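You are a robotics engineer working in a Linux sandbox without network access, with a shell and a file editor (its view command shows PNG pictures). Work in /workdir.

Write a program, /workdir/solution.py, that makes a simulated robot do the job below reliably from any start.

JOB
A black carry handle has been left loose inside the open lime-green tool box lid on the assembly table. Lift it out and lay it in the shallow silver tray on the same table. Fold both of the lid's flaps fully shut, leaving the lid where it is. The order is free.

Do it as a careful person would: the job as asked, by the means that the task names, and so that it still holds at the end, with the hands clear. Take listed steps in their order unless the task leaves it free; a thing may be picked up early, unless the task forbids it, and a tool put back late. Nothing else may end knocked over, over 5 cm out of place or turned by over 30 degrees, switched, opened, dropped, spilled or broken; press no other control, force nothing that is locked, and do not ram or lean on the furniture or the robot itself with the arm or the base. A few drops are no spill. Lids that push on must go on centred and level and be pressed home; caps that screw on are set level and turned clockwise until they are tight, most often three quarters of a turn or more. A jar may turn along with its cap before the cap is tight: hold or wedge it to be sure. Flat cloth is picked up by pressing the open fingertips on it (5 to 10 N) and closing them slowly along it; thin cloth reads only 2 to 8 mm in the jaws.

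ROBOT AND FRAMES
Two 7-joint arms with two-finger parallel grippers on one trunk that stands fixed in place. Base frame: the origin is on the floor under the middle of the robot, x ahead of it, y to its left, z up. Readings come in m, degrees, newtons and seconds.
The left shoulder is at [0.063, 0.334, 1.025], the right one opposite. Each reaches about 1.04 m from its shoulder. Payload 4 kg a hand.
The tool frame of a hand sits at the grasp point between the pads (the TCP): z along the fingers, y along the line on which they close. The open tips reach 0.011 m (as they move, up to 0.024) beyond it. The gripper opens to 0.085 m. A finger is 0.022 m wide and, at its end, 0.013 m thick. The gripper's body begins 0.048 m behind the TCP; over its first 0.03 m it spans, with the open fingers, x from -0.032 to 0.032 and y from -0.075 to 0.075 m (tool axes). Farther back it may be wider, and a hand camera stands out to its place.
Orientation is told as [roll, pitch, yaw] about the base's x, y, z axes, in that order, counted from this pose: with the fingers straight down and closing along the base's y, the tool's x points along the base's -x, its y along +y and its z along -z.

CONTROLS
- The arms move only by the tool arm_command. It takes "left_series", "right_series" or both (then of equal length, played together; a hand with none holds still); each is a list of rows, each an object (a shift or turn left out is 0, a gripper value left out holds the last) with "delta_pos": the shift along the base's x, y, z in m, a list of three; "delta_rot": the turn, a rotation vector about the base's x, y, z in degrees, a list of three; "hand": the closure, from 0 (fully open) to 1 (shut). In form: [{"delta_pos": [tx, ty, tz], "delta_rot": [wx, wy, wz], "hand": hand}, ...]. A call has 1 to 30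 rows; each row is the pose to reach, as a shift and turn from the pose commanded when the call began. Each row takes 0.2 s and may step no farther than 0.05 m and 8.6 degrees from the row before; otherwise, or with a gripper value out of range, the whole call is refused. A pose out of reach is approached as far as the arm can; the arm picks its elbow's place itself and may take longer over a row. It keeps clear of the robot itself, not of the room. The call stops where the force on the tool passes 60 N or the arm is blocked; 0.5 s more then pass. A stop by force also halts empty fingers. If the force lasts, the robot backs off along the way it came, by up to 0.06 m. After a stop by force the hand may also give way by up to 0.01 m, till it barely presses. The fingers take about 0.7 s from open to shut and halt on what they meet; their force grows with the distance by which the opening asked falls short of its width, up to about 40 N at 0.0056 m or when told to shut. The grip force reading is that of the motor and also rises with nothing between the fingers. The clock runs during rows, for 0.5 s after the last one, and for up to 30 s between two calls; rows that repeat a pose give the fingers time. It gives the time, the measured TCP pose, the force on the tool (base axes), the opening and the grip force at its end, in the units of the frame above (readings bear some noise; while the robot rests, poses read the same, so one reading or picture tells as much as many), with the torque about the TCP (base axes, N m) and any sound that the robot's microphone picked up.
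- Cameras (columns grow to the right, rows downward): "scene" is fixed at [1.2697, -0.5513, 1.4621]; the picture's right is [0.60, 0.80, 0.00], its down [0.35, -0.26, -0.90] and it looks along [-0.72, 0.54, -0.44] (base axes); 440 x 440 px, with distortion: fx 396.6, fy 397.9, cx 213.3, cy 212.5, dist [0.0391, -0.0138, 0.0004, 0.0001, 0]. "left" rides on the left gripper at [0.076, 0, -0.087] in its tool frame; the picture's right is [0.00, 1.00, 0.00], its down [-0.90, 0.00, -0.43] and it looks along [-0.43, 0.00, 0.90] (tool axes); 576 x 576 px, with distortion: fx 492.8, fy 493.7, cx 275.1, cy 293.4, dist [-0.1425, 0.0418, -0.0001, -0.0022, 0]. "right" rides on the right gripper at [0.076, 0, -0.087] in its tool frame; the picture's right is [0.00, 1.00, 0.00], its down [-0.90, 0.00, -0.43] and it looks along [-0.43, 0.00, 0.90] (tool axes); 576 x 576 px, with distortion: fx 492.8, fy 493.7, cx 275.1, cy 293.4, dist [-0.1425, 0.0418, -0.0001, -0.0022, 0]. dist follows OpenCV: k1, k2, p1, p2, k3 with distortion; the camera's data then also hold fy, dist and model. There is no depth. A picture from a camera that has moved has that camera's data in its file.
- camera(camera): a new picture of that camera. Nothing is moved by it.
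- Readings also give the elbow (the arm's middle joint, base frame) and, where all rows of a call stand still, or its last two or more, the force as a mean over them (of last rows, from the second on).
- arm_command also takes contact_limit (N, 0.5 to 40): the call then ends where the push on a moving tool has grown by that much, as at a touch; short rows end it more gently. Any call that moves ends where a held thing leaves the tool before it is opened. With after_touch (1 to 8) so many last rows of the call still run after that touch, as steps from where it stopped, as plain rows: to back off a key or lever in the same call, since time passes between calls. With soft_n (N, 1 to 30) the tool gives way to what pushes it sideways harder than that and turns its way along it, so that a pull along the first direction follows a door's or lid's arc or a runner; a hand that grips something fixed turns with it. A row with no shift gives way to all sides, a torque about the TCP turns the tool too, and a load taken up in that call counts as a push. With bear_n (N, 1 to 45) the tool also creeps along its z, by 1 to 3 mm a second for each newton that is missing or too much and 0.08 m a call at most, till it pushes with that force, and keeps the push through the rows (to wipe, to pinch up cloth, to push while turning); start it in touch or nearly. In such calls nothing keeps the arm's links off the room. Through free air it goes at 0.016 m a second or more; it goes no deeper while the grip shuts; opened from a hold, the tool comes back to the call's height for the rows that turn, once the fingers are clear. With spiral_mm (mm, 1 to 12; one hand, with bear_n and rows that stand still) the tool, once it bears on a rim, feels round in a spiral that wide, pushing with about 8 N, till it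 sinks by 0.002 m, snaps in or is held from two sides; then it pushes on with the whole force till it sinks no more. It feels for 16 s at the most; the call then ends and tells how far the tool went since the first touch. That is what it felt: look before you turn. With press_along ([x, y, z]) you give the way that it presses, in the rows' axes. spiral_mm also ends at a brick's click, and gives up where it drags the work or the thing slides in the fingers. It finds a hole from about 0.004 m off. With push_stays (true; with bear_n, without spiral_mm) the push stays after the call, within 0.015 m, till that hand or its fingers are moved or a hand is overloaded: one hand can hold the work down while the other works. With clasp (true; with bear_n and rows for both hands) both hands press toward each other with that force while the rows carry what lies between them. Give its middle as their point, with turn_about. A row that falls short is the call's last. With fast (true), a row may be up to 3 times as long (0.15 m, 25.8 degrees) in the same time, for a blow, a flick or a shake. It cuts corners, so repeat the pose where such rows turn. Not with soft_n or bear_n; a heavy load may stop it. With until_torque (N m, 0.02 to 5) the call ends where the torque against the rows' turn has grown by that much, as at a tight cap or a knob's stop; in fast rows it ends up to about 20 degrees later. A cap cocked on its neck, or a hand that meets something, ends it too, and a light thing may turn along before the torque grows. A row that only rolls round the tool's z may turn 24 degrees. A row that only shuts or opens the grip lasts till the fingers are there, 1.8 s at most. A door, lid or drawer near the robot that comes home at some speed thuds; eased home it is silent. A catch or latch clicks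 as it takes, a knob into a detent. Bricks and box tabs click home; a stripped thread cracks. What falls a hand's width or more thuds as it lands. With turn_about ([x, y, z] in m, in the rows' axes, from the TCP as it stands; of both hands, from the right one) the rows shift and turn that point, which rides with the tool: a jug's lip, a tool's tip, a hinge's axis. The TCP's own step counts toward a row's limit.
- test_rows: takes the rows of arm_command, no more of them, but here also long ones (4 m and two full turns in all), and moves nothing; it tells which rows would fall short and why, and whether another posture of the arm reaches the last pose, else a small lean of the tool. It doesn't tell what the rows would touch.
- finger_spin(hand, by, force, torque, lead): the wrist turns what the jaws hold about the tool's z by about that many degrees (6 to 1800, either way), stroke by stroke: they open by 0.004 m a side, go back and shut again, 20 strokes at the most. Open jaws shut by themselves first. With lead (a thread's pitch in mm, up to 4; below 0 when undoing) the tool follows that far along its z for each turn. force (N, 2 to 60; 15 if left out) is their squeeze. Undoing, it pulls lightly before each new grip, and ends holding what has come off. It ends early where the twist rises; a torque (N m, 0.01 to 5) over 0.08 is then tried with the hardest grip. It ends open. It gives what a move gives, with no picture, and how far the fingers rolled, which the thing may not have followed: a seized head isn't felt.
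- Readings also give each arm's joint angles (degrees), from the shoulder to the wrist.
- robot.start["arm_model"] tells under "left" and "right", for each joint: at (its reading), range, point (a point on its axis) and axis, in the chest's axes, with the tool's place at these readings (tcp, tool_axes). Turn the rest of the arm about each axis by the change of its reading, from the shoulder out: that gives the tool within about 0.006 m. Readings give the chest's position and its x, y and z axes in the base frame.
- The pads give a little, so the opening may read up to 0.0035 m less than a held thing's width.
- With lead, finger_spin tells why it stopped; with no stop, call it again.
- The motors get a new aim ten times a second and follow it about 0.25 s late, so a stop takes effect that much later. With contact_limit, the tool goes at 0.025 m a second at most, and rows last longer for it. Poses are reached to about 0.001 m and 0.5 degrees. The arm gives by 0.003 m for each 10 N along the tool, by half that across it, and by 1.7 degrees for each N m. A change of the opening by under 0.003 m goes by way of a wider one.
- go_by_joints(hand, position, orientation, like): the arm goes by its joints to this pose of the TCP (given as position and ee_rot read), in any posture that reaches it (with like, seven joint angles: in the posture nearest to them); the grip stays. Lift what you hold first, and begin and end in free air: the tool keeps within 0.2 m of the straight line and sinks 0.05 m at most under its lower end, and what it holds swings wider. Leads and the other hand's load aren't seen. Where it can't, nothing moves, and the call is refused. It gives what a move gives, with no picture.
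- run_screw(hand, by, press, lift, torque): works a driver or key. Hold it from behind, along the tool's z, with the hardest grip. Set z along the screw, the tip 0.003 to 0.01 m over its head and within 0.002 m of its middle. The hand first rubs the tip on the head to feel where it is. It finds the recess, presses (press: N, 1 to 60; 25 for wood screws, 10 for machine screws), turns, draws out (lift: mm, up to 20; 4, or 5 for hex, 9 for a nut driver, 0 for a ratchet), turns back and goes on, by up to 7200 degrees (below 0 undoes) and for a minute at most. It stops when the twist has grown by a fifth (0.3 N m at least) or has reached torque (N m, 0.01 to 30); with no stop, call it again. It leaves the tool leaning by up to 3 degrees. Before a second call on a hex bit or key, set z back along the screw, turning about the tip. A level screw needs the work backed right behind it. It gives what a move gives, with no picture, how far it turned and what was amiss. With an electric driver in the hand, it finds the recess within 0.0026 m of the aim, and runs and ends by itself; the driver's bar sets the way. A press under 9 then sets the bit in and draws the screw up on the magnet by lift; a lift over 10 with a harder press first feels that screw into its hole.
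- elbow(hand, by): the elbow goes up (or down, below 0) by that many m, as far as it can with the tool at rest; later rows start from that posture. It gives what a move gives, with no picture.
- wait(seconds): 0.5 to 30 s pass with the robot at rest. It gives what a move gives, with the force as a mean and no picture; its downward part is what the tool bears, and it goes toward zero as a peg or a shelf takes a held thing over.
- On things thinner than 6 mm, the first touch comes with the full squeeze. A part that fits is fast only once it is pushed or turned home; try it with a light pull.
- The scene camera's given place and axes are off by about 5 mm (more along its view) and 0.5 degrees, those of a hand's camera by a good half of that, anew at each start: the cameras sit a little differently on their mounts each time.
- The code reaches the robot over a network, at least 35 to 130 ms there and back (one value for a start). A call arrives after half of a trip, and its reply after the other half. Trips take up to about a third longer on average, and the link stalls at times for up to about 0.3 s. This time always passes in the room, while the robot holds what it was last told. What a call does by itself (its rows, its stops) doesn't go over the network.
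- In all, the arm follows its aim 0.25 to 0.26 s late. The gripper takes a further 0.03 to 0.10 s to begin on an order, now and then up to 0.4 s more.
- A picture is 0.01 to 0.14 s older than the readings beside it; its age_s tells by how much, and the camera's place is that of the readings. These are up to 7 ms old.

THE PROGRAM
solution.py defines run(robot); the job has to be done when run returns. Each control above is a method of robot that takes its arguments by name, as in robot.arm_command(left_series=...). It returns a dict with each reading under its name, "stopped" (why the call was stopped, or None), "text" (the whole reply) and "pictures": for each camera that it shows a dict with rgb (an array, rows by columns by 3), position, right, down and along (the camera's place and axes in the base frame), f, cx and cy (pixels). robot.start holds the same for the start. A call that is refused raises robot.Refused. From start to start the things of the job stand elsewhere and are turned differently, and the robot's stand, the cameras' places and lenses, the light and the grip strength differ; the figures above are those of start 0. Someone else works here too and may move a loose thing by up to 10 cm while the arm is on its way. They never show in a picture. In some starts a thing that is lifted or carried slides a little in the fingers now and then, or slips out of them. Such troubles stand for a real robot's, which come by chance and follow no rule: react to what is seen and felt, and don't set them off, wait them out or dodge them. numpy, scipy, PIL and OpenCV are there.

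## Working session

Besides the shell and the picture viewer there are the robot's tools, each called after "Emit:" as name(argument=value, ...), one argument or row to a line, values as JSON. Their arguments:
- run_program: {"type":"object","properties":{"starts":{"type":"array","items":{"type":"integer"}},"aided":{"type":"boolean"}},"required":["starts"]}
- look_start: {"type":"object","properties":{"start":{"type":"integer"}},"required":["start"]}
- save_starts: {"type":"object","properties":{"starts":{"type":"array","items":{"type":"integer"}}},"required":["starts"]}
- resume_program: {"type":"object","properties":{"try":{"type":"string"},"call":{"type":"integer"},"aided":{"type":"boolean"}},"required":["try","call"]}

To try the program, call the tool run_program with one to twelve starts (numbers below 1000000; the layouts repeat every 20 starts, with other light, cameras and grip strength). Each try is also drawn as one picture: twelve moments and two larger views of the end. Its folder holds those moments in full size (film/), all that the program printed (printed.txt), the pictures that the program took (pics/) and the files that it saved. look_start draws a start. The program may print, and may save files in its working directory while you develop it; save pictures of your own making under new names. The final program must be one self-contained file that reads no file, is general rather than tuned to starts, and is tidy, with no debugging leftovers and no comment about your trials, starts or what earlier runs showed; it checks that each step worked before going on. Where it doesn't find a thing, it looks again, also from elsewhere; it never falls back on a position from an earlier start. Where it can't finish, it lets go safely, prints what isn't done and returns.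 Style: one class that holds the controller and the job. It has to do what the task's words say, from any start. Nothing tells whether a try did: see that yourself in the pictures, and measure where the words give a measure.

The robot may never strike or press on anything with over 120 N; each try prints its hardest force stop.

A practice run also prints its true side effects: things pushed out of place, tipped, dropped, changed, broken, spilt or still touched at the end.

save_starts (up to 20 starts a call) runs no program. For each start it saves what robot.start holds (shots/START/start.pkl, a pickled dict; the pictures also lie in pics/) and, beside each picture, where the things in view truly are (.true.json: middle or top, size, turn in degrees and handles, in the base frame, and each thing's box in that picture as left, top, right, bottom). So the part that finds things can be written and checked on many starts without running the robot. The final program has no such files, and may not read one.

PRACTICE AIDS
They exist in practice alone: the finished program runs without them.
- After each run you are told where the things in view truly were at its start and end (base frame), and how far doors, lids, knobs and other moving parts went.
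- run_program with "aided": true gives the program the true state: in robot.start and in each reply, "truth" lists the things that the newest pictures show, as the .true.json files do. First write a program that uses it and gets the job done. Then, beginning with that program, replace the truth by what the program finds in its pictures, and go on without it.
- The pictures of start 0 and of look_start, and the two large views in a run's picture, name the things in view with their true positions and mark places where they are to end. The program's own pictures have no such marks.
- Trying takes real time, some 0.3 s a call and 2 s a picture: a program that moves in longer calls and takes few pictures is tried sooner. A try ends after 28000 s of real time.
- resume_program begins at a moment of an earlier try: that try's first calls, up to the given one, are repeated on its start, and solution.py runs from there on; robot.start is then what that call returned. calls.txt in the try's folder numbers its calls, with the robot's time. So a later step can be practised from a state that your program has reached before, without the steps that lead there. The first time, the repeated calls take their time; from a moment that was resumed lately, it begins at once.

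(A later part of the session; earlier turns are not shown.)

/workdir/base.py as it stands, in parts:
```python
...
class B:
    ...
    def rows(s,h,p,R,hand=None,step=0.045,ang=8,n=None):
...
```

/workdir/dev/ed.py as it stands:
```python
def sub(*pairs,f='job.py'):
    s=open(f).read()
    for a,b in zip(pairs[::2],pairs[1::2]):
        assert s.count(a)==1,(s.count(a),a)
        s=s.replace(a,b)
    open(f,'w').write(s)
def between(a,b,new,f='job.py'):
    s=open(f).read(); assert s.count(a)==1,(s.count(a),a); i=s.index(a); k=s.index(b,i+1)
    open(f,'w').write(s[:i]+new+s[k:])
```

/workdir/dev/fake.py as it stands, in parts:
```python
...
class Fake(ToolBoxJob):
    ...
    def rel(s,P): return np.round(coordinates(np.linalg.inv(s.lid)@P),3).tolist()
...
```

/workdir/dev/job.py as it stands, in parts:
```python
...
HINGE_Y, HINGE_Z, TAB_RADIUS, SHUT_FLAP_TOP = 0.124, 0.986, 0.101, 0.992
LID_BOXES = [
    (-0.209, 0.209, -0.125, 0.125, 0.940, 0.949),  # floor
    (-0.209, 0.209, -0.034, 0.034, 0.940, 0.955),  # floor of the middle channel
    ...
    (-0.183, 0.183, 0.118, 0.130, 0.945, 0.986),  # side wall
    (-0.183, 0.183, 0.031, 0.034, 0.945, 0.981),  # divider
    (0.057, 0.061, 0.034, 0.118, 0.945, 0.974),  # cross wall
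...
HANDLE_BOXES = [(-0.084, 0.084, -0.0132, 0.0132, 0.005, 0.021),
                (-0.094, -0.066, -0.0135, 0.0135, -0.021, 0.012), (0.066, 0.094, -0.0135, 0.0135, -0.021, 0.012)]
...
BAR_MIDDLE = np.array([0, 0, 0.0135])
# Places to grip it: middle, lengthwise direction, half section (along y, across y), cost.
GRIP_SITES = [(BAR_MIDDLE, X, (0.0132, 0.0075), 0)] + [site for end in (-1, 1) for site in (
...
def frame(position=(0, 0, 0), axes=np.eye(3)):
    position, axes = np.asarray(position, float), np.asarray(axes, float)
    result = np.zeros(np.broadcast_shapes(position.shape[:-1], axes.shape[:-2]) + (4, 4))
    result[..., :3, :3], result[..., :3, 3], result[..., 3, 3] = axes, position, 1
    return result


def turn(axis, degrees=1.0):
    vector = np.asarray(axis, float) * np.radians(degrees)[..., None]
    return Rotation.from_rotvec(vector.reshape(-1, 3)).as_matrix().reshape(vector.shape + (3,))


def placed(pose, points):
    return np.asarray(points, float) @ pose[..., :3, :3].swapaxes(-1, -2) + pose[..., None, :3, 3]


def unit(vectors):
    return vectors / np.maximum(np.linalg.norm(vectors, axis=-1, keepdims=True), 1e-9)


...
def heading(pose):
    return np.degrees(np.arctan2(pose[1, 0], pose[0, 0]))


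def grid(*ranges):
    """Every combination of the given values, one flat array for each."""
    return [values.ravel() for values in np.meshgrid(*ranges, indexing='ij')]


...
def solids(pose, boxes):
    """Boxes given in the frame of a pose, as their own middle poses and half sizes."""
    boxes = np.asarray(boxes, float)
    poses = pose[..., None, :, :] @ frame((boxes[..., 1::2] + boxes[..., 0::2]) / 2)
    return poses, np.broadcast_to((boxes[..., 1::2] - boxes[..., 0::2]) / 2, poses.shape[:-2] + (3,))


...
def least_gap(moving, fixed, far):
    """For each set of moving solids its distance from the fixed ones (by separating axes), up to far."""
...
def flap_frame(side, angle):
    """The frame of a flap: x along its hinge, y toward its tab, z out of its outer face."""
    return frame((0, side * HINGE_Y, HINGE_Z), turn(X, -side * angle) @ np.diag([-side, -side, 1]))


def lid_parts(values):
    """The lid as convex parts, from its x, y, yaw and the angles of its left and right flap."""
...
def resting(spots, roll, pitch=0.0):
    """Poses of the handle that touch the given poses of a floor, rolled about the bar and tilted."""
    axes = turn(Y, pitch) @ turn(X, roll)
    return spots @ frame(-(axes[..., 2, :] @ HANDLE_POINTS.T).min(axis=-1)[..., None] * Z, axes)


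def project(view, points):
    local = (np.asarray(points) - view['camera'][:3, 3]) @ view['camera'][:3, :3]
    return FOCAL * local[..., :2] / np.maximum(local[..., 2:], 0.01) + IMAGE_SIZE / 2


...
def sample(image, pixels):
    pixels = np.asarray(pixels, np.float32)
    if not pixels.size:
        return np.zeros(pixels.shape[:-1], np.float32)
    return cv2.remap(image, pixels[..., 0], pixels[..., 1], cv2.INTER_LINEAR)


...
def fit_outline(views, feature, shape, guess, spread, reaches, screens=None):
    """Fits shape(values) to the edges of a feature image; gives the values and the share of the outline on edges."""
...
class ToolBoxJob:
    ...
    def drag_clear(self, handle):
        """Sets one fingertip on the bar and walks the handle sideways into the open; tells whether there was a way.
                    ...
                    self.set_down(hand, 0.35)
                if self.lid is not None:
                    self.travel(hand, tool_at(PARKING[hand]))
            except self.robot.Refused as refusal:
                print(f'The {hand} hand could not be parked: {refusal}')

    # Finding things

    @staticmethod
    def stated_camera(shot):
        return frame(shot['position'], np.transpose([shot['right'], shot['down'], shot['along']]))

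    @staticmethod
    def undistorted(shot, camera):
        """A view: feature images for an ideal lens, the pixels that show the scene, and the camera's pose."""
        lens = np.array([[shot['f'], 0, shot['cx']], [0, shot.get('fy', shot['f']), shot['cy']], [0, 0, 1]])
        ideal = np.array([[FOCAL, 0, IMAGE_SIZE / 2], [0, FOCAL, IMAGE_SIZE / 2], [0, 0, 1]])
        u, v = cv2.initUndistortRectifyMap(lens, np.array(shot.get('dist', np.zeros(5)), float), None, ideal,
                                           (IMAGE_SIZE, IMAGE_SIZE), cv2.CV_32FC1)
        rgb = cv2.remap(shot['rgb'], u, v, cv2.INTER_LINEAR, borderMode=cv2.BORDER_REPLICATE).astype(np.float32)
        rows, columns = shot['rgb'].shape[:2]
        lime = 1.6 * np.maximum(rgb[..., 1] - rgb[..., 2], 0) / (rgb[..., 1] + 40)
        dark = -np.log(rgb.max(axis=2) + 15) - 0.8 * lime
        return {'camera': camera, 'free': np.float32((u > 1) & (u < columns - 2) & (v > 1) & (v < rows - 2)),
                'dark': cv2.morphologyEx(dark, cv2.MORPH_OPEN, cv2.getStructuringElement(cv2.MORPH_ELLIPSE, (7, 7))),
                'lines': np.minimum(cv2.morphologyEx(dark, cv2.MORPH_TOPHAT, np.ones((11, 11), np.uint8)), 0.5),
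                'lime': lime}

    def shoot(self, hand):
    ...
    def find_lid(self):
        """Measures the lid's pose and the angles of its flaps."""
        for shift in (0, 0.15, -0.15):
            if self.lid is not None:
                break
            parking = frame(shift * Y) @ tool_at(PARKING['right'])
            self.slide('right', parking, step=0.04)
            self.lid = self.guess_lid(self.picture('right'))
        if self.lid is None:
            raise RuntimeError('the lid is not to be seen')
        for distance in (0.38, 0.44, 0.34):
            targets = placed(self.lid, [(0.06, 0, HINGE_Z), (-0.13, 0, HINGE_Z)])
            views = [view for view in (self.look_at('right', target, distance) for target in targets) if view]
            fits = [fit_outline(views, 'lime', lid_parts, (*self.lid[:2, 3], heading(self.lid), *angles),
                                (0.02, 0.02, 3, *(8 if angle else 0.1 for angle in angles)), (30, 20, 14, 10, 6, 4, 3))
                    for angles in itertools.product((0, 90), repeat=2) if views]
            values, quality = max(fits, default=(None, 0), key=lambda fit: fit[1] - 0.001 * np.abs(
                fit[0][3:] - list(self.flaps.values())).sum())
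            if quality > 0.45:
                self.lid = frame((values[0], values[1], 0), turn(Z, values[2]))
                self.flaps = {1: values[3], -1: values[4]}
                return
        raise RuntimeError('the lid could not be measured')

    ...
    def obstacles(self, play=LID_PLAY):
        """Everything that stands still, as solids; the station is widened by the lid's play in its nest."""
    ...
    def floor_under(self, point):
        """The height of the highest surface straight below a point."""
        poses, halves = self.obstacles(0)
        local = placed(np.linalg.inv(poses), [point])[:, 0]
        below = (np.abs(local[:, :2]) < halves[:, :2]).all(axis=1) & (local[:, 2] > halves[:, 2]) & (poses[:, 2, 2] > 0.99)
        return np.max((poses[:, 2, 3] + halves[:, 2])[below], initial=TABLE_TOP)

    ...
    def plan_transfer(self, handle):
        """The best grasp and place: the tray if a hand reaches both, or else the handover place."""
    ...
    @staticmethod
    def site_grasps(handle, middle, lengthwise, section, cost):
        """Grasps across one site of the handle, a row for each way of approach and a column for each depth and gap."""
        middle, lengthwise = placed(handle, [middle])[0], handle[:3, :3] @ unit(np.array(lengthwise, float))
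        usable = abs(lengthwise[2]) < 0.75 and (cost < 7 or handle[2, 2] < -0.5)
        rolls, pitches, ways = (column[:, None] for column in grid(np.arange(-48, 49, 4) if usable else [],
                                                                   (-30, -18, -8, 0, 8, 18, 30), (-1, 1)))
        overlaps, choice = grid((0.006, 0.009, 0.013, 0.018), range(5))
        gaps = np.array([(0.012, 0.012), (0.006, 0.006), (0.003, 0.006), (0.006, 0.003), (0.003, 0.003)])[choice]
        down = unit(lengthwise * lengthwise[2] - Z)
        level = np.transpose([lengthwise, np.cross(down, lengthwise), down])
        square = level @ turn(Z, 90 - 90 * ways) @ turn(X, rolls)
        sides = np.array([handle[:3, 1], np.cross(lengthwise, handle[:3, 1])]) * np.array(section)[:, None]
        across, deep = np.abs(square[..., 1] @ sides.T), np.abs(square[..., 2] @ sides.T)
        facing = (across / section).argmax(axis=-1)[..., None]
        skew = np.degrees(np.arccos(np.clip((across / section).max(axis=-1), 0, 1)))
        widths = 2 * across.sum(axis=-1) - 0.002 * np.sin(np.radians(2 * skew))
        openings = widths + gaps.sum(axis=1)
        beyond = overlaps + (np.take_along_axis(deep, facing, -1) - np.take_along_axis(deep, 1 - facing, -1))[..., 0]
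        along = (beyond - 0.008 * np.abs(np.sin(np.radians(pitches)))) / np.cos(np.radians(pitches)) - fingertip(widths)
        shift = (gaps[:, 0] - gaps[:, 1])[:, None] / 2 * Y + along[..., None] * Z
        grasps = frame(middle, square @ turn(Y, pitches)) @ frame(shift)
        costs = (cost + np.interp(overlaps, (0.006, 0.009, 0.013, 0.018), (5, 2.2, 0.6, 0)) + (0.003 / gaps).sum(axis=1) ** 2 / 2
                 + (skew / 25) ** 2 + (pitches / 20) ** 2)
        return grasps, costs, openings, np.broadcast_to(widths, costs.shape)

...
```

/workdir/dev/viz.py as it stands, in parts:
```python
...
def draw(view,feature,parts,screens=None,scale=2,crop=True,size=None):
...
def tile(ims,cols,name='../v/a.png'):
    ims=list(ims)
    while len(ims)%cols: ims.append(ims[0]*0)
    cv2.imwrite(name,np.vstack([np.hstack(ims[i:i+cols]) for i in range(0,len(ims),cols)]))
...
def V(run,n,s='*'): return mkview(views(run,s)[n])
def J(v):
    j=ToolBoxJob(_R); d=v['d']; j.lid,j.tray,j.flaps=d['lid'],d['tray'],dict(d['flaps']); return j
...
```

```bash
cd /workdir && cat dev/viz.py dev/ed.py dev/ctx.py dev/b1.py dev/b2.py dev/t13.py; cat dev/fake.py
```

```text
from job import *
def draw(view,feature,parts,screens=None,scale=2,crop=True,size=None):
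    im=np.uint8(np.clip(view['rgb'][...,::-1],0,255)).copy(); im=np.uint8(im*(0.6+0.4*view['free'][...,None]))
    im=cv2.resize(im,None,fx=scale,fy=scale,interpolation=cv2.INTER_CUBIC)
    w,n=outline(view,parts,screens); px=project(view,w@np.vstack(parts))
    if len(px):
      m,pk=edge_offsets(view[feature],px,n,3)
      for p,a,b in zip(px,m,pk):
        cv2.circle(im,tuple(np.int32(((p+.5)*scale-.5)*16)),18,(255,0,255) if b>.15 and abs(a)<1.5 else (0,0,255) if b>.15 else (255,100,0),-1,cv2.LINE_AA,4)
    if crop:
        q=project(view,np.vstack(parts)).clip(0,639)*scale; c=(q.min(0)+q.max(0))/2; h=int(max(q.max(0)-q.min(0))/2+20)
        im=cv2.getRectSubPix(im,(2*h,2*h),tuple(map(float,c)))
    return cv2.resize(im,(size,size),interpolation=cv2.INTER_AREA) if size else im
def hp(H): return [placed(H,p) for p in HANDLE_PARTS]
def tile(ims,cols,name='../v/a.png'):
    ims=list(ims)
    while len(ims)%cols: ims.append(ims[0]*0)
    cv2.imwrite(name,np.vstack([np.hstack(ims[i:i+cols]) for i in range(0,len(ims),cols)]))
import pickle,glob
class _R: start=pickle.load(open('../shots/0/start.pkl','rb'))
_c={}
def views(run,s='*'):
    f=glob.glob(f'../runs/{run:03d}_start{s}/views.pkl')[0]
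    if f not in _c: _c[f]=pickle.load(open(f,'rb'))
    return _c[f]
def mkview(d):
    v=ToolBoxJob.undistorted(d['shot'],d['camera']); sh=d['shot']
    lens=np.array([[sh['f'],0,sh['cx']],[0,sh['fy'],sh['cy']],[0,0,1]]); ideal=np.array([[FOCAL,0,320],[0,FOCAL,320],[0,0,1.]])
    u,w=cv2.initUndistortRectifyMap(lens,np.array(sh['dist'],float),None,ideal,(640,640),cv2.CV_32FC1)
    v['rgb']=cv2.remap(sh['rgb'],u,w,cv2.INTER_LINEAR).astype(np.float32)
    v['free']=np.unpackbits(d['free']).reshape(640,640).astype(np.float32); v['truth']=d['truth']; v['d']=d
    return v
def V(run,n,s='*'): return mkview(views(run,s)[n])
def J(v):
    j=ToolBoxJob(_R); d=v['d']; j.lid,j.tray,j.flaps=d['lid'],d['tray'],dict(d['flaps']); return j
def eu(j,h): 
    h=np.linalg.inv(j.lid)@h
    return h[:3,3].round(4).tolist()+Rotation.from_matrix(h[:3,:3]).as_euler('xyz',degrees=True).round(1).tolist()
def wire(im,v,sol,col=(0,255,255)):
    for P,h in zip(*sol):
        c=placed(P,corners(np.ravel(np.c_[-h,h])))
        for a,b in itertools.combinations(range(8),2):
            if bin(a^b).count('1')==1:
                pts=np.linspace(c[a],c[b],12); loc=(pts-v['camera'][:3,3])@v['camera'][:3,2]; q=project(v,pts[loc>0.05])
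                if len(q)>1: cv2.polylines(im,[np.int32(q*16)],False,col,1,cv2.LINE_AA,4)
    return im
def sub(*pairs,f='job.py'):
    s=open(f).read()
    for a,b in zip(pairs[::2],pairs[1::2]):
        assert s.count(a)==1,(s.count(a),a)
        s=s.replace(a,b)
    open(f,'w').write(s)
def between(a,b,new,f='job.py'):
    s=open(f).read(); assert s.count(a)==1,(s.count(a),a); i=s.index(a); k=s.index(b,i+1)
    open(f,'w').write(s[:i]+new+s[k:])
"""ctx.py run start view body.py: builds ../solution.py that resumes with the state of a logged view and runs body(job)."""
import sys,pickle,numpy as np
run,s,n=map(int,sys.argv[1:4]); vs=pickle.load(open(f'../runs/{run:03d}_start{s}/views.pkl','rb')); d=vs[n]
m={}
for v in vs: m[v['hand']]=(np.linalg.inv(v['tool'])@v['camera']).tolist()
src=open('job.py').read()+open('dbg.py').read()+open(sys.argv[4]).read()+f'''
def run(robot):
    class S: pass
    job = Dev.__new__(Dev); job.robot = robot; job.state = dict(robot.start)
    job.mounts = {{k: np.array(v) for k, v in {m}.items()}}
    job.lid = np.array({d['lid'].tolist()}); job.tray = np.array({d['tray'].tolist()}); job.flaps = {dict((k,float(v)) for k,v in d['flaps'].items())}
    job.held = dict(left=None, right=None); job.failed_grasps = []; job.undone = []
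    try: body(job)
    finally:
        open('log.txt', 'w').write('\\n'.join(LOG) + '\\n'); pickle.dump(job.views, open('views.pkl', 'wb'))
'''
open('../solution.py','w').write(src)
def body(j):
    side=-1; hand='right'; start=j.flaps[side]
    def tr(tag):
        j.picture(hand); t=j.truth.get('right flap of lid number one'); l=j.truth.get('tool box lid number one')
        print(tag, t and (t['now'], t['pivot']), j.state['right_ft_force'])
    entry = j.flap_pose(side, start, 0.04, 0.018)
    j.set_opening(hand, 0.04); j.travel(hand, frame(0.04 * Z) @ entry); j.slide(hand, entry, guard=5)
    for angles in ([start,85,82,79,76,73,70],np.arange(67,40,-3),np.arange(40,20,-3),[19,16],[15,13.5,12],[10.5,9],[7.5],[6.5],[5.5]):
        openings = np.interp(angles, [35, 55, 90], [0.05, 0.022, 0.02]); gaps = np.interp(angles, [60, 90], [0, 0.008])
        j.follow(hand, [j.flap_pose(side, *step) for step in zip(angles, openings, gaps)], 8, openings); tr(angles[-1])
    for k in range(4):
        j.slide(hand, frame(-side * 0.002 * j.lid[:3, 1]) @ j.tool(hand), guard=8, step=0.001); tr('r')
def body(j):
    H=j.find_handle(placed(j.lid,[(-0.055,0.1,0.97)])[0])
    f=j.follow
    def follow(hand,poses,guard=None,openings=None):
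        if guard==12:
            for part in np.array_split(poses,8):
                r=f(hand,part,guard); j.picture(hand)
                print(fmt(j,j.tool(hand)),j.state[hand+'_ft_force'],j.tr('carry handle'),j.truth['tool box lid number one']['centre'])
            return r
        return f(hand,poses,guard,openings)
    j.follow=follow
    print(j.drag_clear(H)); j.picture('right'); print(j.tr('carry handle'))
from fake import *
# handle poses within the compartment: plan cost / drag feasibility
for n in (3,):
  for roll,ys in ((0,(0.09,0.095,0.1,0.104)),(270,(0.075,0.096))):
    for y in ys:
        j=Fake(n); j.confirm_handle=lambda h,H:H; H=resting(j.lid@frame((-0.075,y,0.949)),float(roll))
        j.look(H); j.log=[]; j.go(H); a=' '.join(j.log); j.T={h:tool_at(p) for h,p in PARKING.items()}; j.log=[]
        d=j.drag_clear(H)
        print(n,roll,y,a,'| drag',d,j.rel(j.T['right']) if d else '',flush=True)
from job import *
import pickle,json,time,sys
def truth(s):
    T={}
    for c in ('scene','right','left'):
        for t in json.load(open(f'../shots/{s}/pics/000_{c}.true.json'))['things']: T[t['name']]=t
    return T
class R: start=pickle.load(open('../shots/0/start.pkl','rb'))
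class Fake(ToolBoxJob):
    def __init__(s,n):
        s.T={h:ToolBoxJob(R).tool(h) for h in PARKING}; super().__init__(R); T=truth(n)
        c=(np.array(T['left flap of lid number one']['pivot'])+T['right flap of lid number one']['pivot'])/2
        s.lid=frame((c[0],c[1],0)); s.flaps={1:91.,-1:88.}; t=T.get('weighing tray') or {'top':placed(s.lid,[(0.048,0.8+0.057*(n%2),0)])[0],'yaw':142+n*(n!=3)*17}
        s.tray=frame((*t['top'][:2],TRAY_FLOOR),turn(Z,float(t['yaw'])))
        s.T={h:tool_at(p) for h,p in PARKING.items()}; s.o={h:0.085 for h in PARKING}; s.log=[]
    def tool(s,h): return s.T[h]
    def opening(s,h): return s.o[h]
    def set_opening(s,h,w): s.o[h]=w; return w
    def follow(s,h,poses,guard=None,openings=None): s.T[h]=poses[-1]; return True
    def picture(s,h): return True
    def slide(s,h,g,guard=None,step=0): s.T[h]=g; return True
    def rel(s,P): return np.round(coordinates(np.linalg.inv(s.lid)@P),3).tolist()
    def plan_route(s,h,g):
        t=time.time(); r=super().plan_route(h,g)
        if r is None: s.log.append(f'NOROUTE({h} {s.rel(s.T[h])} {s.rel(g)})')
        else:
            gaps=s.clearance(tool_at(r),s.o[h],0.04,s.held[h]); s.log.append('%d/%d/%.0fs'%(len(r),(gaps<0.012).sum(),time.time()-t))
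        return r
    def go(s,H):
        p=s.plan_transfer(H)
        if p is None: s.log.append('NOPLAN'); return
        h=p['hand']; s.log.append(f"[{h} c={p['cost']:.0f} {np.round(s.rel(p['grasp'])[3:]).astype(int).tolist()}]"); s.take_turn(h); s.o[h]=p['opening']; s.travel(h,p['grasp']@frame(-STANDOFF*Z)); s.T[h]=p['grasp']; s.o[h]=p['width']
        s.held[h]=hold=np.linalg.inv(p['grasp'])@H
        if p['to_tray'] and not s.look_at(h,s.tray[:3,3],0.4): s.log.append('NOLOOK')
        s.travel(h,frame(0.03*Z)@p['place']); s.held[h]=None; s.T[h]=p['place']@frame(-0.035*Z); s.o[h]+=0.016
        return p['place']@hold,p['to_tray']
    def look(s,H):
        h=s.nearer_hand(H[:3,3])
        if not s.look_at(h,H[:3,3],0.32) or not s.look_at(h,H[:3,3],0.28,0.55*unit(np.cross(Z,H[:3,0]))): s.log.append('NOLOOK')
if __name__=='__main__':
  for n in map(int,sys.argv[1:]):
    j=Fake(n); H=resting(j.lid@frame((-0.062,0.074,0.949)),0.)
    for _ in range(3):
        j.look(H); r=j.go(H)
        if not r: break
        H,done=r
        if done: j.look(H); break
    j.take_turn('right')
    for side in (1,-1): j.fold_flap(side); j.flap_is_shut=None
    print(n,j.lid[:2,3].round(2),' '.join(j.log),flush=True)
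```

```bash
cd /workdir/dev && cat > t20.py <<'E'
from viz import *
ims=[]
for s,ns in ((13,(1,2)),(12,(8,9))):
    vs=[V(22,n,s) for n in ns]; j=J(vs[0])
    T=vs[-1]['truth']; c=(np.array(T['left flap of lid number one']['pivot'])+T['right flap of lid number one']['pivot'])/2
    val,q=fit_outline(vs,'lime',lid_parts,(*j.lid[:2,3],heading(j.lid),90,90),(0.02,0.02,3,8,8),(30,20,14,10,6,4,3))
    print(s,val.round(4),q,c)
    ims+=[draw(v,'lime',lid_parts(val),crop=False,size=700) for v in vs]
tile(ims,2)
E
python3 t20.py
```

```text
13 [ 0.7524 -0.3289  0.2552 85.4154 94.5258] 0.450507689003561 [ 0.752 -0.33   0.986]
12 [ 7.03500e-01 -3.32900e-01  1.76000e-02  9.25846e+01  8.63625e+01] 0.725712570188613 [ 0.702 -0.33   0.986]
```

View /workdir/v/a.png

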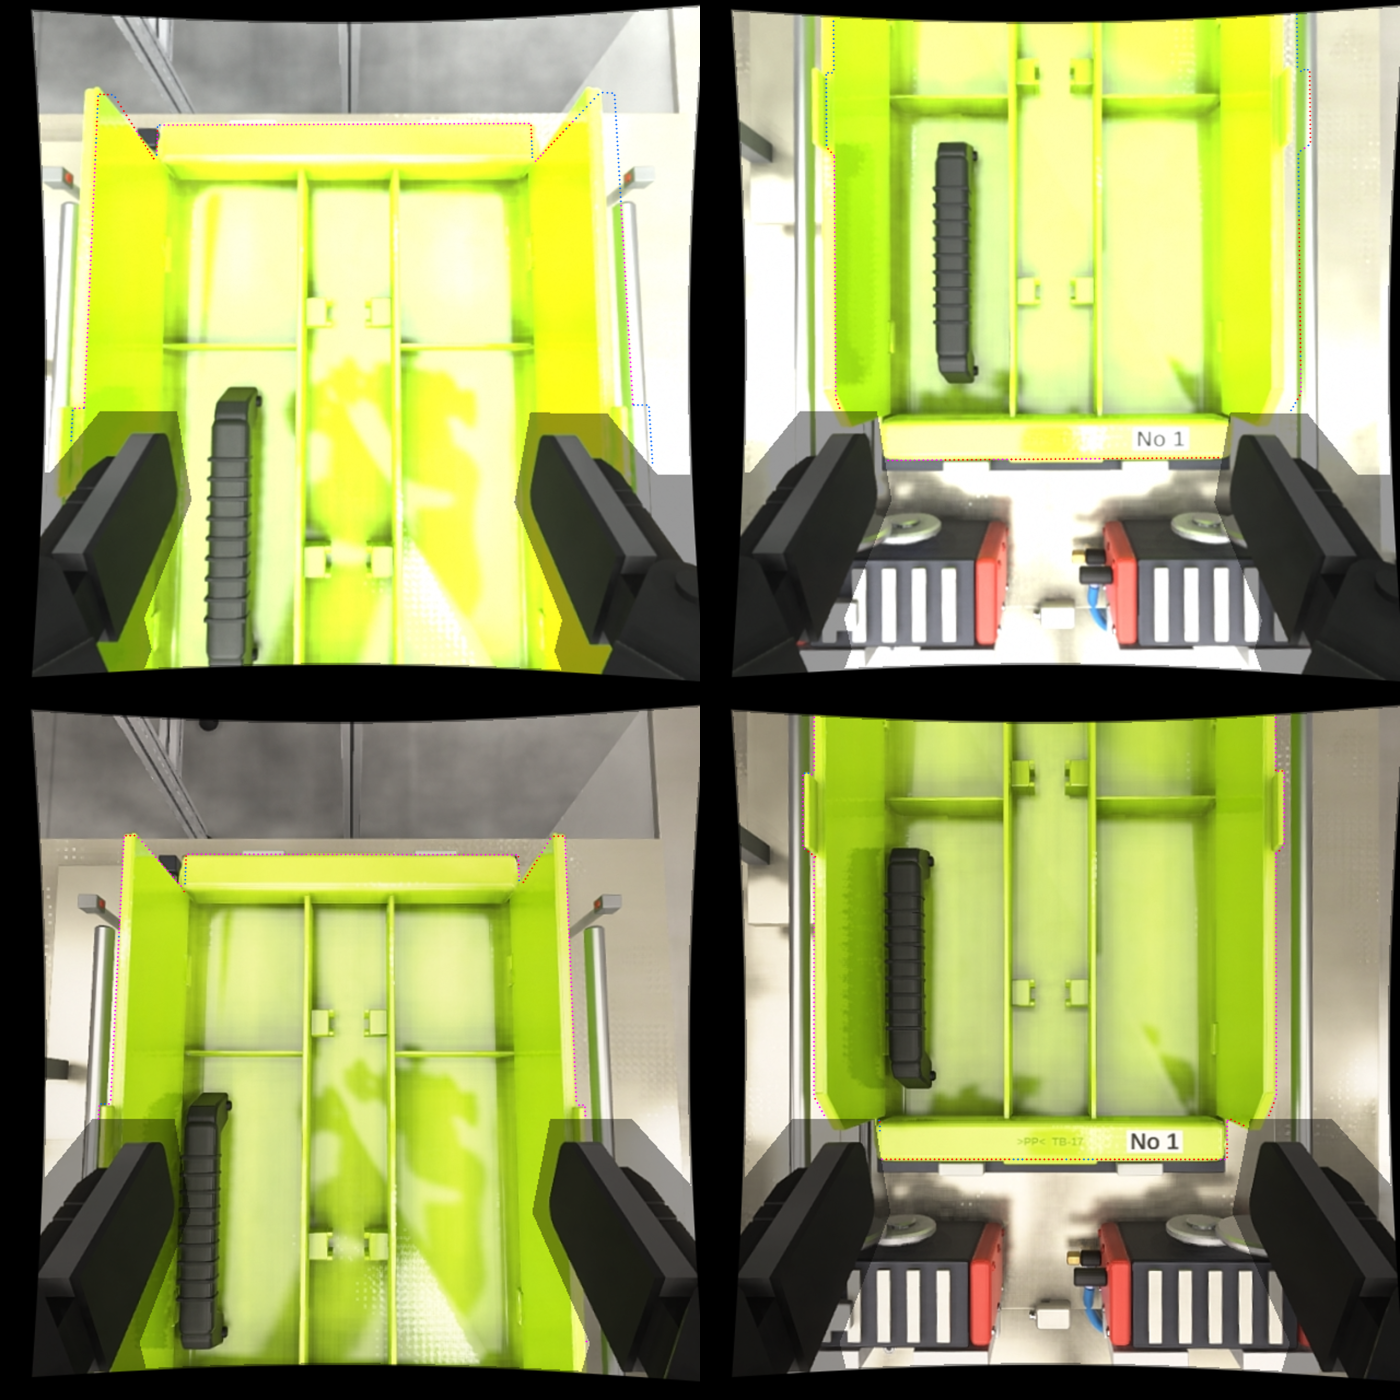

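```bash
cd /workdir/dev && cat > lidset.py <<'E'
from viz import *
import re,os
def cases():
    out=[]
    for f in sorted(glob.glob('../runs/0[12]*_start*/log.txt')):
        run,s=map(int,re.search(r'runs/(\d+)_start(\d+)',f).groups())
        if run not in (17,21,22,23,24,25): continue
        for l in open(f):
            m=re.match(r'#\d+ v(\d+) find_lid .*TRUE \[(.*?)\] (\S+) (\S+)',l)
            if m: out.append((run,s,int(m[1]),np.array(m[2].split(),float),float(m[3]),float(m[4])))
    return out
if __name__=='__main__':
  ims=[];seen=set()
  for run,s,n,c,a,b in cases():
    if s in seen: continue
    seen.add(s); v=V(run,n-1,s)
    L=frame((*c,0)); rows=[]
    for side,ang in ((1,a),(-1,b)):
        p=project(v,placed(L@flap_frame(side,ang),[(0.1*side,0.088,0.004)]))[0]
        rows.append(cv2.resize(cv2.getRectSubPix(np.uint8(v['rgb'][...,::-1]),(60,24),tuple(map(float,p))),None,fx=5,fy=5,interpolation=cv2.INTER_NEAREST))
    im=np.hstack(rows); cv2.putText(im,str(s),(5,20),0,0.7,(0,0,255),2); ims.append(im)
  tile(ims,2); print(len(cases()))
E
python3 lidset.py
```

```text
73
```

View /workdir/v/a.png

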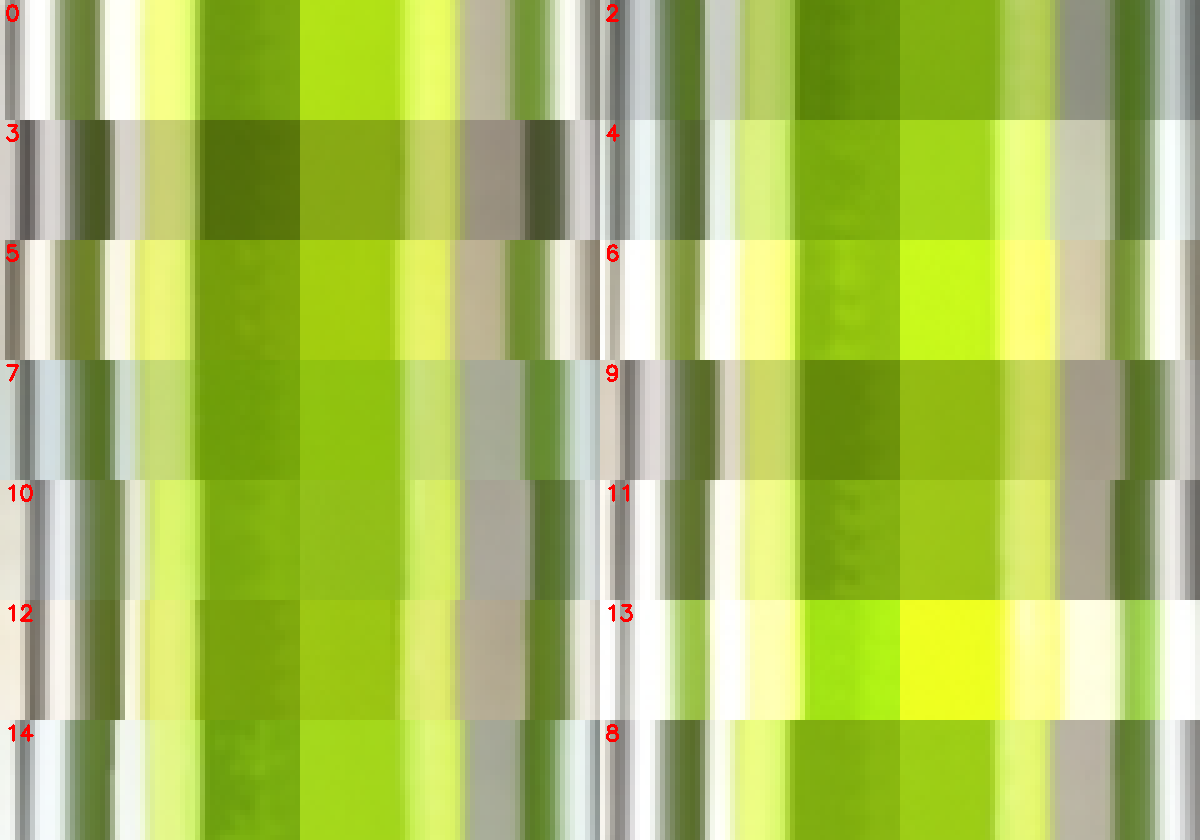

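```bash
cd /workdir/dev && nproc && cat > t21.py <<'E'
from lidset import *
from multiprocessing import Pool
C=cases()
def mid(vs,L):
    ys=np.arange(-0.044,0.0441,0.0005); xs=np.arange(-0.17,0.171,0.005)
    pts=placed(L,np.transpose(grid(xs,ys,0.981))).reshape(len(xs),len(ys),3)
    prof=[]
    for v in vs:
        px=project(v,pts); p=sample(np.log(v['rgb'][...,0]+15),px); p[sample(v['free'],px)<0.5]=np.nan; prof.append(p)
    p=np.nanmedian(np.vstack(prof),axis=0)
    r=np.minimum(p-np.roll(p,7),p-np.roll(p,-7)); 
    r=cv2.GaussianBlur(r[None],(0,0),1.0)[0]
    s=r[130:]+r[:-130]; k=7+np.argmax(s[7:-7])
    return (ys[k]+0.0325),s[k]
def one(c):
    run,s,n,t,a,b=c; vs=[V(run,k,s) for k in (n-2,n-1)]; j=J(vs[0]); out=[]
    for name,f in (('raw',lambda l:l),('clip',lambda l:np.minimum(l,0.6)),('clipopen',lambda l:cv2.morphologyEx(np.minimum(l,0.6),cv2.MORPH_OPEN,np.ones((13,13),np.uint8))),
        ('c.8open',lambda l:cv2.morphologyEx(np.minimum(l,0.8),cv2.MORPH_OPEN,np.ones((13,13),np.uint8)))):
        for v in vs: v['f']=f(v['lime'])
        ang=[90*(x>45) for x in (a,b)]
        val,q=fit_outline(vs,'f',lid_parts,(*j.lid[:2,3],heading(j.lid),*ang),(0.02,0.02,3,*(8 if x else .1 for x in ang)),(30,20,14,10,6,4,3))
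        L=frame((val[0],val[1],0),turn(Z,val[2])); d,sc=mid(vs,L)
        out.append([*(1000*(val[:2]-t)),val[2],val[3]-a,val[4]-b,q,1000*(val[1]+d-t[1]),sc])
    return out
with Pool() as p: R=np.array(p.map(one,C))
np.set_printoptions(precision=2,suppress=True,linewidth=200)
op=np.array([c[4]>45 for c in C])
for m in (op,~op):
  for k in range(R.shape[1]): print(k,'mean',R[m,k].mean(0),'sd',R[m,k].std(0),'max',np.abs(R[m,k]).max(0),'minq',R[m,k,5].min().round(2))
seen=set()
for c,r in zip(C,R):
    if (c[1],c[4]>45) not in seen: print(c[:3],r[0],r[2]); seen.add((c[1],c[4]>45))
E
python3 t21.py 2>&1 | grep -v Warn
```

```text
2
0 mean [ 0.25  0.27  0.03 -0.56 -0.14  0.68  0.32  0.49] sd [1.01 1.15 0.09 1.53 1.26 0.05 0.47 0.09] max [2.44 3.04 0.28 6.07 6.53 0.77 1.08 0.71] minq 0.45
1 mean [ 0.71  0.62  0.03 -0.34  0.88  0.62  0.27  0.49] sd [1.06 1.74 0.16 1.07 1.95 0.06 0.46 0.09] max [ 2.63  3.86  1.08  2.34 10.65  0.71  0.99  0.69] minq 0.32
2 mean [ 0.81  0.67  0.05 -0.42  0.28  0.62  0.28  0.49] sd [1.04 1.71 0.08 1.03 0.98 0.04 0.49 0.08] max [2.61 3.79 0.28 2.31 2.13 0.71 1.1  0.69] minq 0.49
3 mean [ 0.43  0.21  0.04 -0.21 -0.22  0.64  0.3   0.49] sd [1.04 1.43 0.08 1.01 1.07 0.04 0.53 0.09] max [2.54 3.5  0.3  4.71 5.88 0.73 1.09 0.69] minq 0.53
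0 mean [-0.2   1.35  0.05  0.    0.51  0.76  1.5   0.21] sd [1.04 0.58 0.08 0.   0.25 0.02 0.47 0.04] max [1.72 2.38 0.21 0.   0.96 0.8  2.21 0.32] minq 0.72
1 mean [0.26 1.62 0.05 0.   1.42 0.71 1.46 0.21] sd [1.12 0.55 0.09 0.   2.07 0.07 0.56 0.04] max [2.24 2.62 0.21 0.   8.57 0.76 2.13 0.32] minq 0.47
2 mean [0.38 1.62 0.07 0.   0.86 0.72 1.43 0.21] sd [1.05 0.55 0.07 0.   0.24 0.02 0.56 0.04] max [2.28 2.76 0.22 0.   1.36 0.76 2.26 0.32] minq 0.68
3 mean [-0.02  1.4   0.06  0.    0.58  0.73  1.55  0.21] sd [1.09 0.56 0.07 0.   0.28 0.03 0.56 0.04] max [1.92 2.55 0.21 0.   1.11 0.76 2.38 0.32] minq 0.67
(17, 0, 3) [ 0.93  0.72  0.02 -0.64  0.37  0.7   0.22  0.48] [ 1.58  1.63  0.05 -1.2   1.2   0.65  0.13  0.48]
(17, 2, 3) [-0.59  1.05  0.05 -0.77  0.32  0.74  0.55  0.53] [-0.03  1.55  0.08 -1.01  0.78  0.69  0.55  0.53]
(17, 2, 21) [-0.24  1.7  -0.02  0.    0.29  0.8   2.2   0.22] [0.33 2.06 0.02 0.   0.68 0.75 2.06 0.22]
(17, 3, 3) [-1.41  0.15  0.14 -0.28 -0.09  0.66  0.15  0.49] [-1.14  1.    0.15 -0.85  0.6   0.6  -0.    0.49]
(17, 4, 3) [ 2.44  0.83 -0.   -0.13 -0.26  0.63  0.83  0.52] [ 2.61  2.07  0.04 -0.92  0.71  0.59  0.57  0.52]
(17, 4, 51) [1.12 1.72 0.16 0.   0.54 0.77 1.72 0.16] [1.55 1.91 0.21 0.   0.8  0.69 1.91 0.16]
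(21, 0, 26) [ 0.29  1.37 -0.03  0.    0.26  0.78  1.87  0.22] [ 1.05  1.65 -0.01  0.    0.66  0.73  2.15  0.21]
(21, 3, 25) [-1.29  1.17  0.06  0.    0.52  0.77  1.17  0.18] [-0.69  1.49  0.05  0.    0.92  0.72  0.99  0.17]
(21, 5, 3) [-0.22  1.61 -0.06 -0.76  0.5   0.62  0.61  0.47] [ 0.31  3.42 -0.02 -1.84  1.93  0.58  0.92  0.47]
(21, 5, 26) [-0.37  2.38 -0.01  0.    0.96  0.78  1.88  0.2 ] [0.18 2.76 0.04 0.   1.36 0.73 1.76 0.2 ]
(21, 6, 3) [-0.38  0.93  0.11 -5.07 -0.08  0.59  0.93  0.38] [ 0.27  2.82  0.11 -1.86  1.49  0.49  0.82  0.38]
(21, 6, 26) [-0.33  2.21  0.05  0.    0.72  0.72  2.21  0.19] [0.14 2.26 0.14 0.   0.95 0.68 2.26 0.19]
(21, 7, 3) [ 1.63  0.94  0.08 -0.42  0.38  0.7   0.44  0.5 ] [ 2.06  1.58  0.11 -0.82  0.93  0.64  0.58  0.48]
(21, 7, 21) [1.72 0.88 0.04 0.   0.48 0.77 1.38 0.19] [2.23 1.2  0.09 0.   0.83 0.75 1.2  0.2 ]
(21, 9, 3) [-0.99 -0.12  0.01 -0.23 -0.21  0.67 -0.12  0.61] [-0.35 -0.05  0.04 -0.2   0.    0.62 -0.55  0.62]
(21, 9, 31) [-0.7   0.72  0.1   0.    0.33  0.74  1.22  0.27] [-0.03  1.07  0.09  0.    0.74  0.71  1.07  0.28]
(22, 10, 3) [-1.37 -2.49  0.05  1.11 -1.68  0.74 -0.49  0.71] [-0.66 -3.22  0.06  1.73 -1.99  0.7  -0.72  0.69]
(22, 10, 21) [-1.49  0.33  0.06  0.    0.01  0.77  0.83  0.32] [-0.79  0.73  0.08  0.    0.45  0.73  0.73  0.32]
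(22, 11, 3) [-0.71  0.78  0.05 -0.72  0.26  0.62  0.28  0.46] [-0.33  2.68  0.09 -1.94  1.66  0.6   0.18  0.46]
(22, 11, 21) [-1.52  1.68  0.09  0.    0.55  0.79  1.68  0.18] [-1.05  2.08  0.08  0.    0.96  0.76  1.58  0.17]
(22, 12, 3) [ 0.15 -1.77 -0.04  0.94 -1.43  0.74 -0.27  0.6 ] [ 0.69 -2.87 -0.03  1.76 -1.97  0.67 -0.37  0.6 ]
(22, 12, 49) [1.5  0.91 0.21 0.   0.59 0.76 0.91 0.2 ] [2.28 1.26 0.22 0.   1.02 0.7  0.76 0.19]
(22, 13, 3) [ 0.41  1.06  0.26 -5.58  6.53  0.45 -0.44  0.15] [ 0.94  1.4  -0.02 -1.62  1.14  0.51 -0.6   0.15]
(22, 14, 3) [-1.12  0.27  0.02 -0.71  0.39  0.65 -0.73  0.53] [-0.71  0.75  0.06 -1.    0.82  0.6  -0.75  0.53]
(22, 14, 25) [-0.36  0.83 -0.01  0.    0.92  0.75  0.83  0.17] [0.19 1.05 0.02 0.   1.21 0.73 0.55 0.18]
(22, 8, 3) [-1.27  1.42 -0.07 -0.4   0.24  0.64  0.92  0.55] [-0.79  1.14 -0.03 -0.21  0.19  0.6   0.64  0.56]
(22, 8, 43) [-0.98  1.6  -0.1   0.    0.49  0.73  1.6   0.22] [-0.47  1.53 -0.04  0.    0.59  0.7   1.53  0.23]
```

```bash
cd /workdir/dev && cp job.py job_022.py && python3 - <<'E'
from ed import *
sub("""                'lime': lime}
""","""                'lime': cv2.morphologyEx(np.minimum(lime, 0.6), cv2.MORPH_OPEN, np.ones((13, 13), np.uint8)),
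                'red': np.log(rgb[..., 0] + 15)}
""")
between("            fits = [fit_outline(views, 'lime', lid_parts","    @staticmethod\n    def guess_lid","""            values, quality = self.fit_lid(views) if views else (None, 0)
            if quality > 0.4:
                self.lid = frame((values[0], values[1], 0), turn(Z, values[2]))
                self.flaps = {1: values[3], -1: values[4]}
                return
        raise RuntimeError('the lid could not be measured')

    def fit_lid(self, views):
        \"\"\"The lid's x, y, yaw and flap angles by its outline, y refined by the dividers in sight; and the quality.\"\"\"
        fits = [fit_outline(views, 'lime', lid_parts, (*self.lid[:2, 3], heading(self.lid), *angles),
                            (0.02, 0.02, 3, *(8 if angle else 0.1 for angle in angles)), (30, 20, 14, 10, 6, 4, 3))
                for angles in itertools.product((0, 90), repeat=2)]
        values, quality = max(fits, key=lambda fit: fit[1] - 0.001 * np.abs(fit[0][3:] - list(self.flaps.values())).sum())
        dividers = np.array([DIVIDER_Y, -DIVIDER_Y])[values[3:] > 45]
        if not len(dividers):
            return values, quality
        shifts = np.arange(-0.008, 0.0081, 0.0005)
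        flank, shift, divider, along = grid((0, -0.0035, 0.0035), shifts, dividers, np.arange(-0.17, 0.171, 0.005))
        points = placed(frame((values[0], values[1], DIVIDER_TOP), turn(Z, values[2])), np.c_[along, divider + shift + flank, 0 * along])
        reds = np.concatenate([sample(view['red'], project(view, points.reshape(3 * len(shifts), -1, 3))) for view in views], axis=1)
        top, *flanks = reds.reshape(3, len(shifts), -1)
        values[1] += shifts[np.argmax((top - np.maximum(*flanks)).clip(-0.3, 0.3).mean(axis=1))]
        return fit_outline(views, 'lime', lid_parts, values, (0.02, 0.00002, 3, *np.where(values[3:] > 45, 8, 0.1)), (6, 4, 3))

""")
sub("LID_BOXES = [\n","DIVIDER_Y, DIVIDER_TOP = 0.0325, 0.981\nLID_BOXES = [\n",
"(-0.183, 0.183, 0.031, 0.034, 0.945, 0.981)","(-0.183, 0.183, 0.031, 0.034, 0.945, DIVIDER_TOP)")
E
cat > t22.py <<'E'
from lidset import *
from multiprocessing import Pool
C=cases()
def one(c):
    run,s,n,t,a,b=c; vs=[V(run,k,s) for k in (n-2,n-1)]; j=J(vs[0]); val,q=j.fit_lid(vs)
    return [*(1000*(val[:2]-t)),val[2],val[3]-a,val[4]-b,q]
with Pool() as p: R=np.array(p.map(one,C))
np.set_printoptions(precision=2,suppress=True,linewidth=200)
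op=np.array([c[4]>45 for c in C])
for m in (op,~op): print('mean',R[m].mean(0),'sd',R[m].std(0),'max',np.abs(R[m]).max(0),'minq',R[m,5].min().round(2))
for c,r in zip(C,R):
    if r[5]<0.5 or abs(r[1])>1.6 or abs(r[3:5]).max()>1.5: print(c[:3],r)
E
python3 t22.py
```

```text
mean [ 0.82  0.27  0.05 -0.16  0.01  0.66] sd [1.03 0.45 0.08 0.17 0.17 0.05] max [2.64 0.94 0.29 0.59 0.46 0.74] minq 0.51
mean [0.38 0.97 0.07 0.   0.43 0.69] sd [1.05 0.54 0.07 0.   0.15 0.02] max [2.24 1.76 0.18 0.   0.66 0.73] minq 0.66
(21, 0, 26) [ 1.06  1.65 -0.01  0.    0.66  0.72]
(21, 6, 26) [0.26 1.76 0.1  0.   0.63 0.66]
```

```bash
cd /workdir/dev && python3 - <<'E'
from ed import *
between("# Places to grip it","STANDOFF","""# Places to grip it: middle, half section (two vectors), cost, and whether it has to lie on its back for that.
GRIP_SITES = [((x, 0, 0.0135), (0.0132 * Y, 0.0075 * Z), 50 * abs(x), False) for x in (0, -0.03, 0.03)]
for _end in (-1, 1):
    _along, _across = np.array([(_end * 0.375, 0, -0.927), (_end * 0.927, 0, 0.375)]) * 0.0105
    GRIP_SITES += [((_end * 0.079, 0, -0.011), (0.0105 * Y, _across), 5, False),
                   ((_end * 0.079, 0, -0.011), (_across, _along), 5, True),
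                   ((_end * 0.081, 0, -0.011), (0.0135 * Y, 0.01 * Z), 7, True)]
""")
sub("""    def site_grasps(handle, middle, lengthwise, section, cost):""","""    def site_grasps(handle, middle, section, cost, needs_back):""",
"""        middle, lengthwise = placed(handle, [middle])[0], handle[:3, :3] @ unit(np.array(lengthwise, float))
        usable = abs(lengthwise[2]) < 0.75 and (cost < 7 or handle[2, 2] < -0.5)
""","""        middle, sides = placed(handle, [middle])[0], np.array(section) @ handle[:3, :3].T
        lengthwise, section = unit(np.cross(*sides)), np.linalg.norm(sides, axis=1)
        usable = abs(lengthwise[2]) < 0.75 and (handle[2, 2] < -0.5 or not needs_back)
""",
"""        sides = np.array([handle[:3, 1], np.cross(lengthwise, handle[:3, 1])]) * np.array(section)[:, None]
""","")
E
cat > t23.py <<'E'
from fake import *
from multiprocessing import Pool
def pose(j,rng,box,yawr):
    while 1:
        x,y=rng.uniform(*box[:2]),rng.uniform(*box[2:]); roll=float(rng.choice([0,90,180,270])); yaw=rng.uniform(-yawr,yawr)
        z=j.floor_under(placed(j.lid,[(x,y,1.1)])[0])
        H=resting(j.lid@frame((x,y,z+0.0002),turn(Z,yaw)),roll)
        if least_gap(solids(H[None],HANDLE_BOXES),j.obstacles(0),0.01)[0]>-0.0001 and all(abs(j.floor_under(p+0.003*Z)-z)<0.002 for p in placed(H,[(-.07,0,0),(.07,0,0)])): return H,(x,y,z,roll,yaw)
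def one(a):
    k,box,yawr=a; rng=np.random.default_rng(k); j=Fake(int(rng.integers(20))); H,d=pose(j,rng,box,yawr); j.confirm_handle=lambda h,H:H
    t=time.time(); p=j.plan_transfer(H); t=time.time()-t
    r='%.3f %.3f %.3f roll %d yaw %d: '%d
    if p is None or p['cost']>28: r+='drag=%s '%j.drag_clear(H)
    return r+('NOPLAN' if p is None else f"{p['hand']} c={p['cost']:.0f} {np.round(j.rel(p['grasp'])[3:]).astype(int).tolist()}")+' %.0fs'%t
if __name__=='__main__':
    box=eval(sys.argv[2])
    with Pool() as p: R=p.map(one,[(k,box,float(sys.argv[3])) for k in range(int(sys.argv[1]))])
    print('\n'.join(sorted(R,key=lambda r:(int(r.split()[4]),float(r.split()[1])))))
E
time python3 t23.py 48 "(-0.09,-0.035,0.04,0.11)" 18
```

```text
-0.071 0.052 0.949 roll 0 yaw 0: right c=22 [1, -8, 0] 1s
-0.042 0.057 0.949 roll 0 yaw 5: right c=22 [5, 0, 0] 2s
-0.068 0.059 0.949 roll 0 yaw -7: right c=23 [-7, 0, 0] 1s
-0.079 0.060 0.949 roll 0 yaw 7: right c=23 [7, -8, 1] 2s
-0.059 0.066 0.949 roll 0 yaw -6: right c=20 [-6, 7, 13] 2s
-0.052 0.071 0.949 roll 0 yaw 5: right c=18 [5, 1, 12] 2s
-0.046 0.073 0.949 roll 0 yaw -7: right c=19 [-7, -10, 19] 1s
-0.051 0.073 0.949 roll 0 yaw -3: right c=18 [-3, -1, 20] 2s
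-0.044 0.073 0.949 roll 0 yaw -13: right c=18 [-13, -5, 19] 2s
-0.064 0.075 0.949 roll 0 yaw -16: right c=18 [-15, 2, 21] 2s
-0.062 0.076 0.949 roll 0 yaw -8: right c=18 [-8, -3, 20] 1s
-0.055 0.078 0.949 roll 0 yaw 7: right c=20 [7, -5, 21] 2s
-0.061 0.078 0.949 roll 0 yaw -4: right c=19 [-4, -2, 24] 1s
-0.085 0.078 0.949 roll 0 yaw -10: right c=20 [-10, 4, 25] 2s
-0.038 0.084 0.949 roll 0 yaw -4: right c=22 [-4, -2, 24] 2s
-0.038 0.085 0.949 roll 0 yaw -3: right c=24 [-3, -2, 28] 2s
-0.075 0.086 0.949 roll 0 yaw 2: right c=24 [2, 1, 28] 2s
-0.038 0.087 0.949 roll 0 yaw 9: right c=23 [9, -4, 25] 2s
-0.077 0.096 0.949 roll 0 yaw 2: drag=True NOPLAN 1s
-0.080 0.100 0.949 roll 0 yaw 1: drag=True NOPLAN 1s
-0.073 0.070 0.949 roll 90 yaw -3: right c=28 [68, -12, 28] 3s
-0.085 0.073 0.949 roll 90 yaw 10: right c=22 [11, -17, 7] 4s
-0.045 0.075 0.949 roll 90 yaw 9: right c=21 [10, -7, 9] 4s
-0.068 0.080 0.949 roll 90 yaw 0: right c=18 [0, 0, 4] 3s
-0.068 0.081 0.949 roll 90 yaw -8: right c=20 [-9, 7, 9] 4s
-0.046 0.058 0.949 roll 180 yaw 6: right c=26 [-81, -19, 11] 4s
-0.057 0.066 0.949 roll 180 yaw -11: right c=25 [-102, 2, 9] 4s
-0.071 0.066 0.949 roll 180 yaw -4: right c=24 [-92, -16, 7] 3s
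-0.042 0.067 0.949 roll 180 yaw -4: right c=25 [-95, 3, 8] 4s
-0.047 0.072 0.949 roll 180 yaw 14: right c=28 [-71, -10, 22] 5s
-0.049 0.073 0.949 roll 180 yaw -14: right c=26 [-105, 2, 9] 5s
-0.056 0.085 0.949 roll 180 yaw 4: right c=25 [-86, 1, 8] 6s
-0.086 0.091 0.949 roll 180 yaw -3: right c=25 [-90, -13, 18] 4s
-0.062 0.095 0.949 roll 180 yaw 3: right c=26 [-87, 0, 8] 5s
-0.041 0.060 0.949 roll 270 yaw -2: right c=18 [-3, 0, 8] 3s
-0.043 0.064 0.949 roll 270 yaw 3: right c=21 [4, -7, 12] 2s
-0.058 0.065 0.949 roll 270 yaw 1: right c=21 [2, 0, 12] 3s
-0.083 0.072 0.949 roll 270 yaw -4: right c=26 [-5, 7, 17] 4s
-0.046 0.076 0.949 roll 270 yaw -7: drag=False right c=29 [59, -2, 20] 3s
-0.045 0.078 0.949 roll 270 yaw -11: drag=False right c=30 [54, 0, 22] 4s
-0.081 0.079 0.949 roll 270 yaw -4: drag=False right c=32 [-72, -15, 5] 3s
-0.087 0.079 0.949 roll 270 yaw 3: drag=False right c=31 [-62, -7, 13] 4s
-0.071 0.080 0.949 roll 270 yaw 11: drag=False right c=29 [-100, 4, 1] 4s
-0.074 0.082 0.949 roll 270 yaw 9: drag=False right c=30 [-102, 4, 1] 3s
-0.060 0.082 0.949 roll 270 yaw 10: drag=False right c=29 [-102, 8, 2] 3s
-0.086 0.087 0.949 roll 270 yaw 0: drag=False right c=29 [-66, -12, 13] 4s
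-0.073 0.090 0.949 roll 270 yaw 1: drag=False right c=33 [68, 1, 20] 3s
-0.064 0.093 0.949 roll 270 yaw -2: drag=False right c=32 [64, 0, 20] 3s
real	1m19.360s
user	2m16.445s
sys	0m5.655s
```

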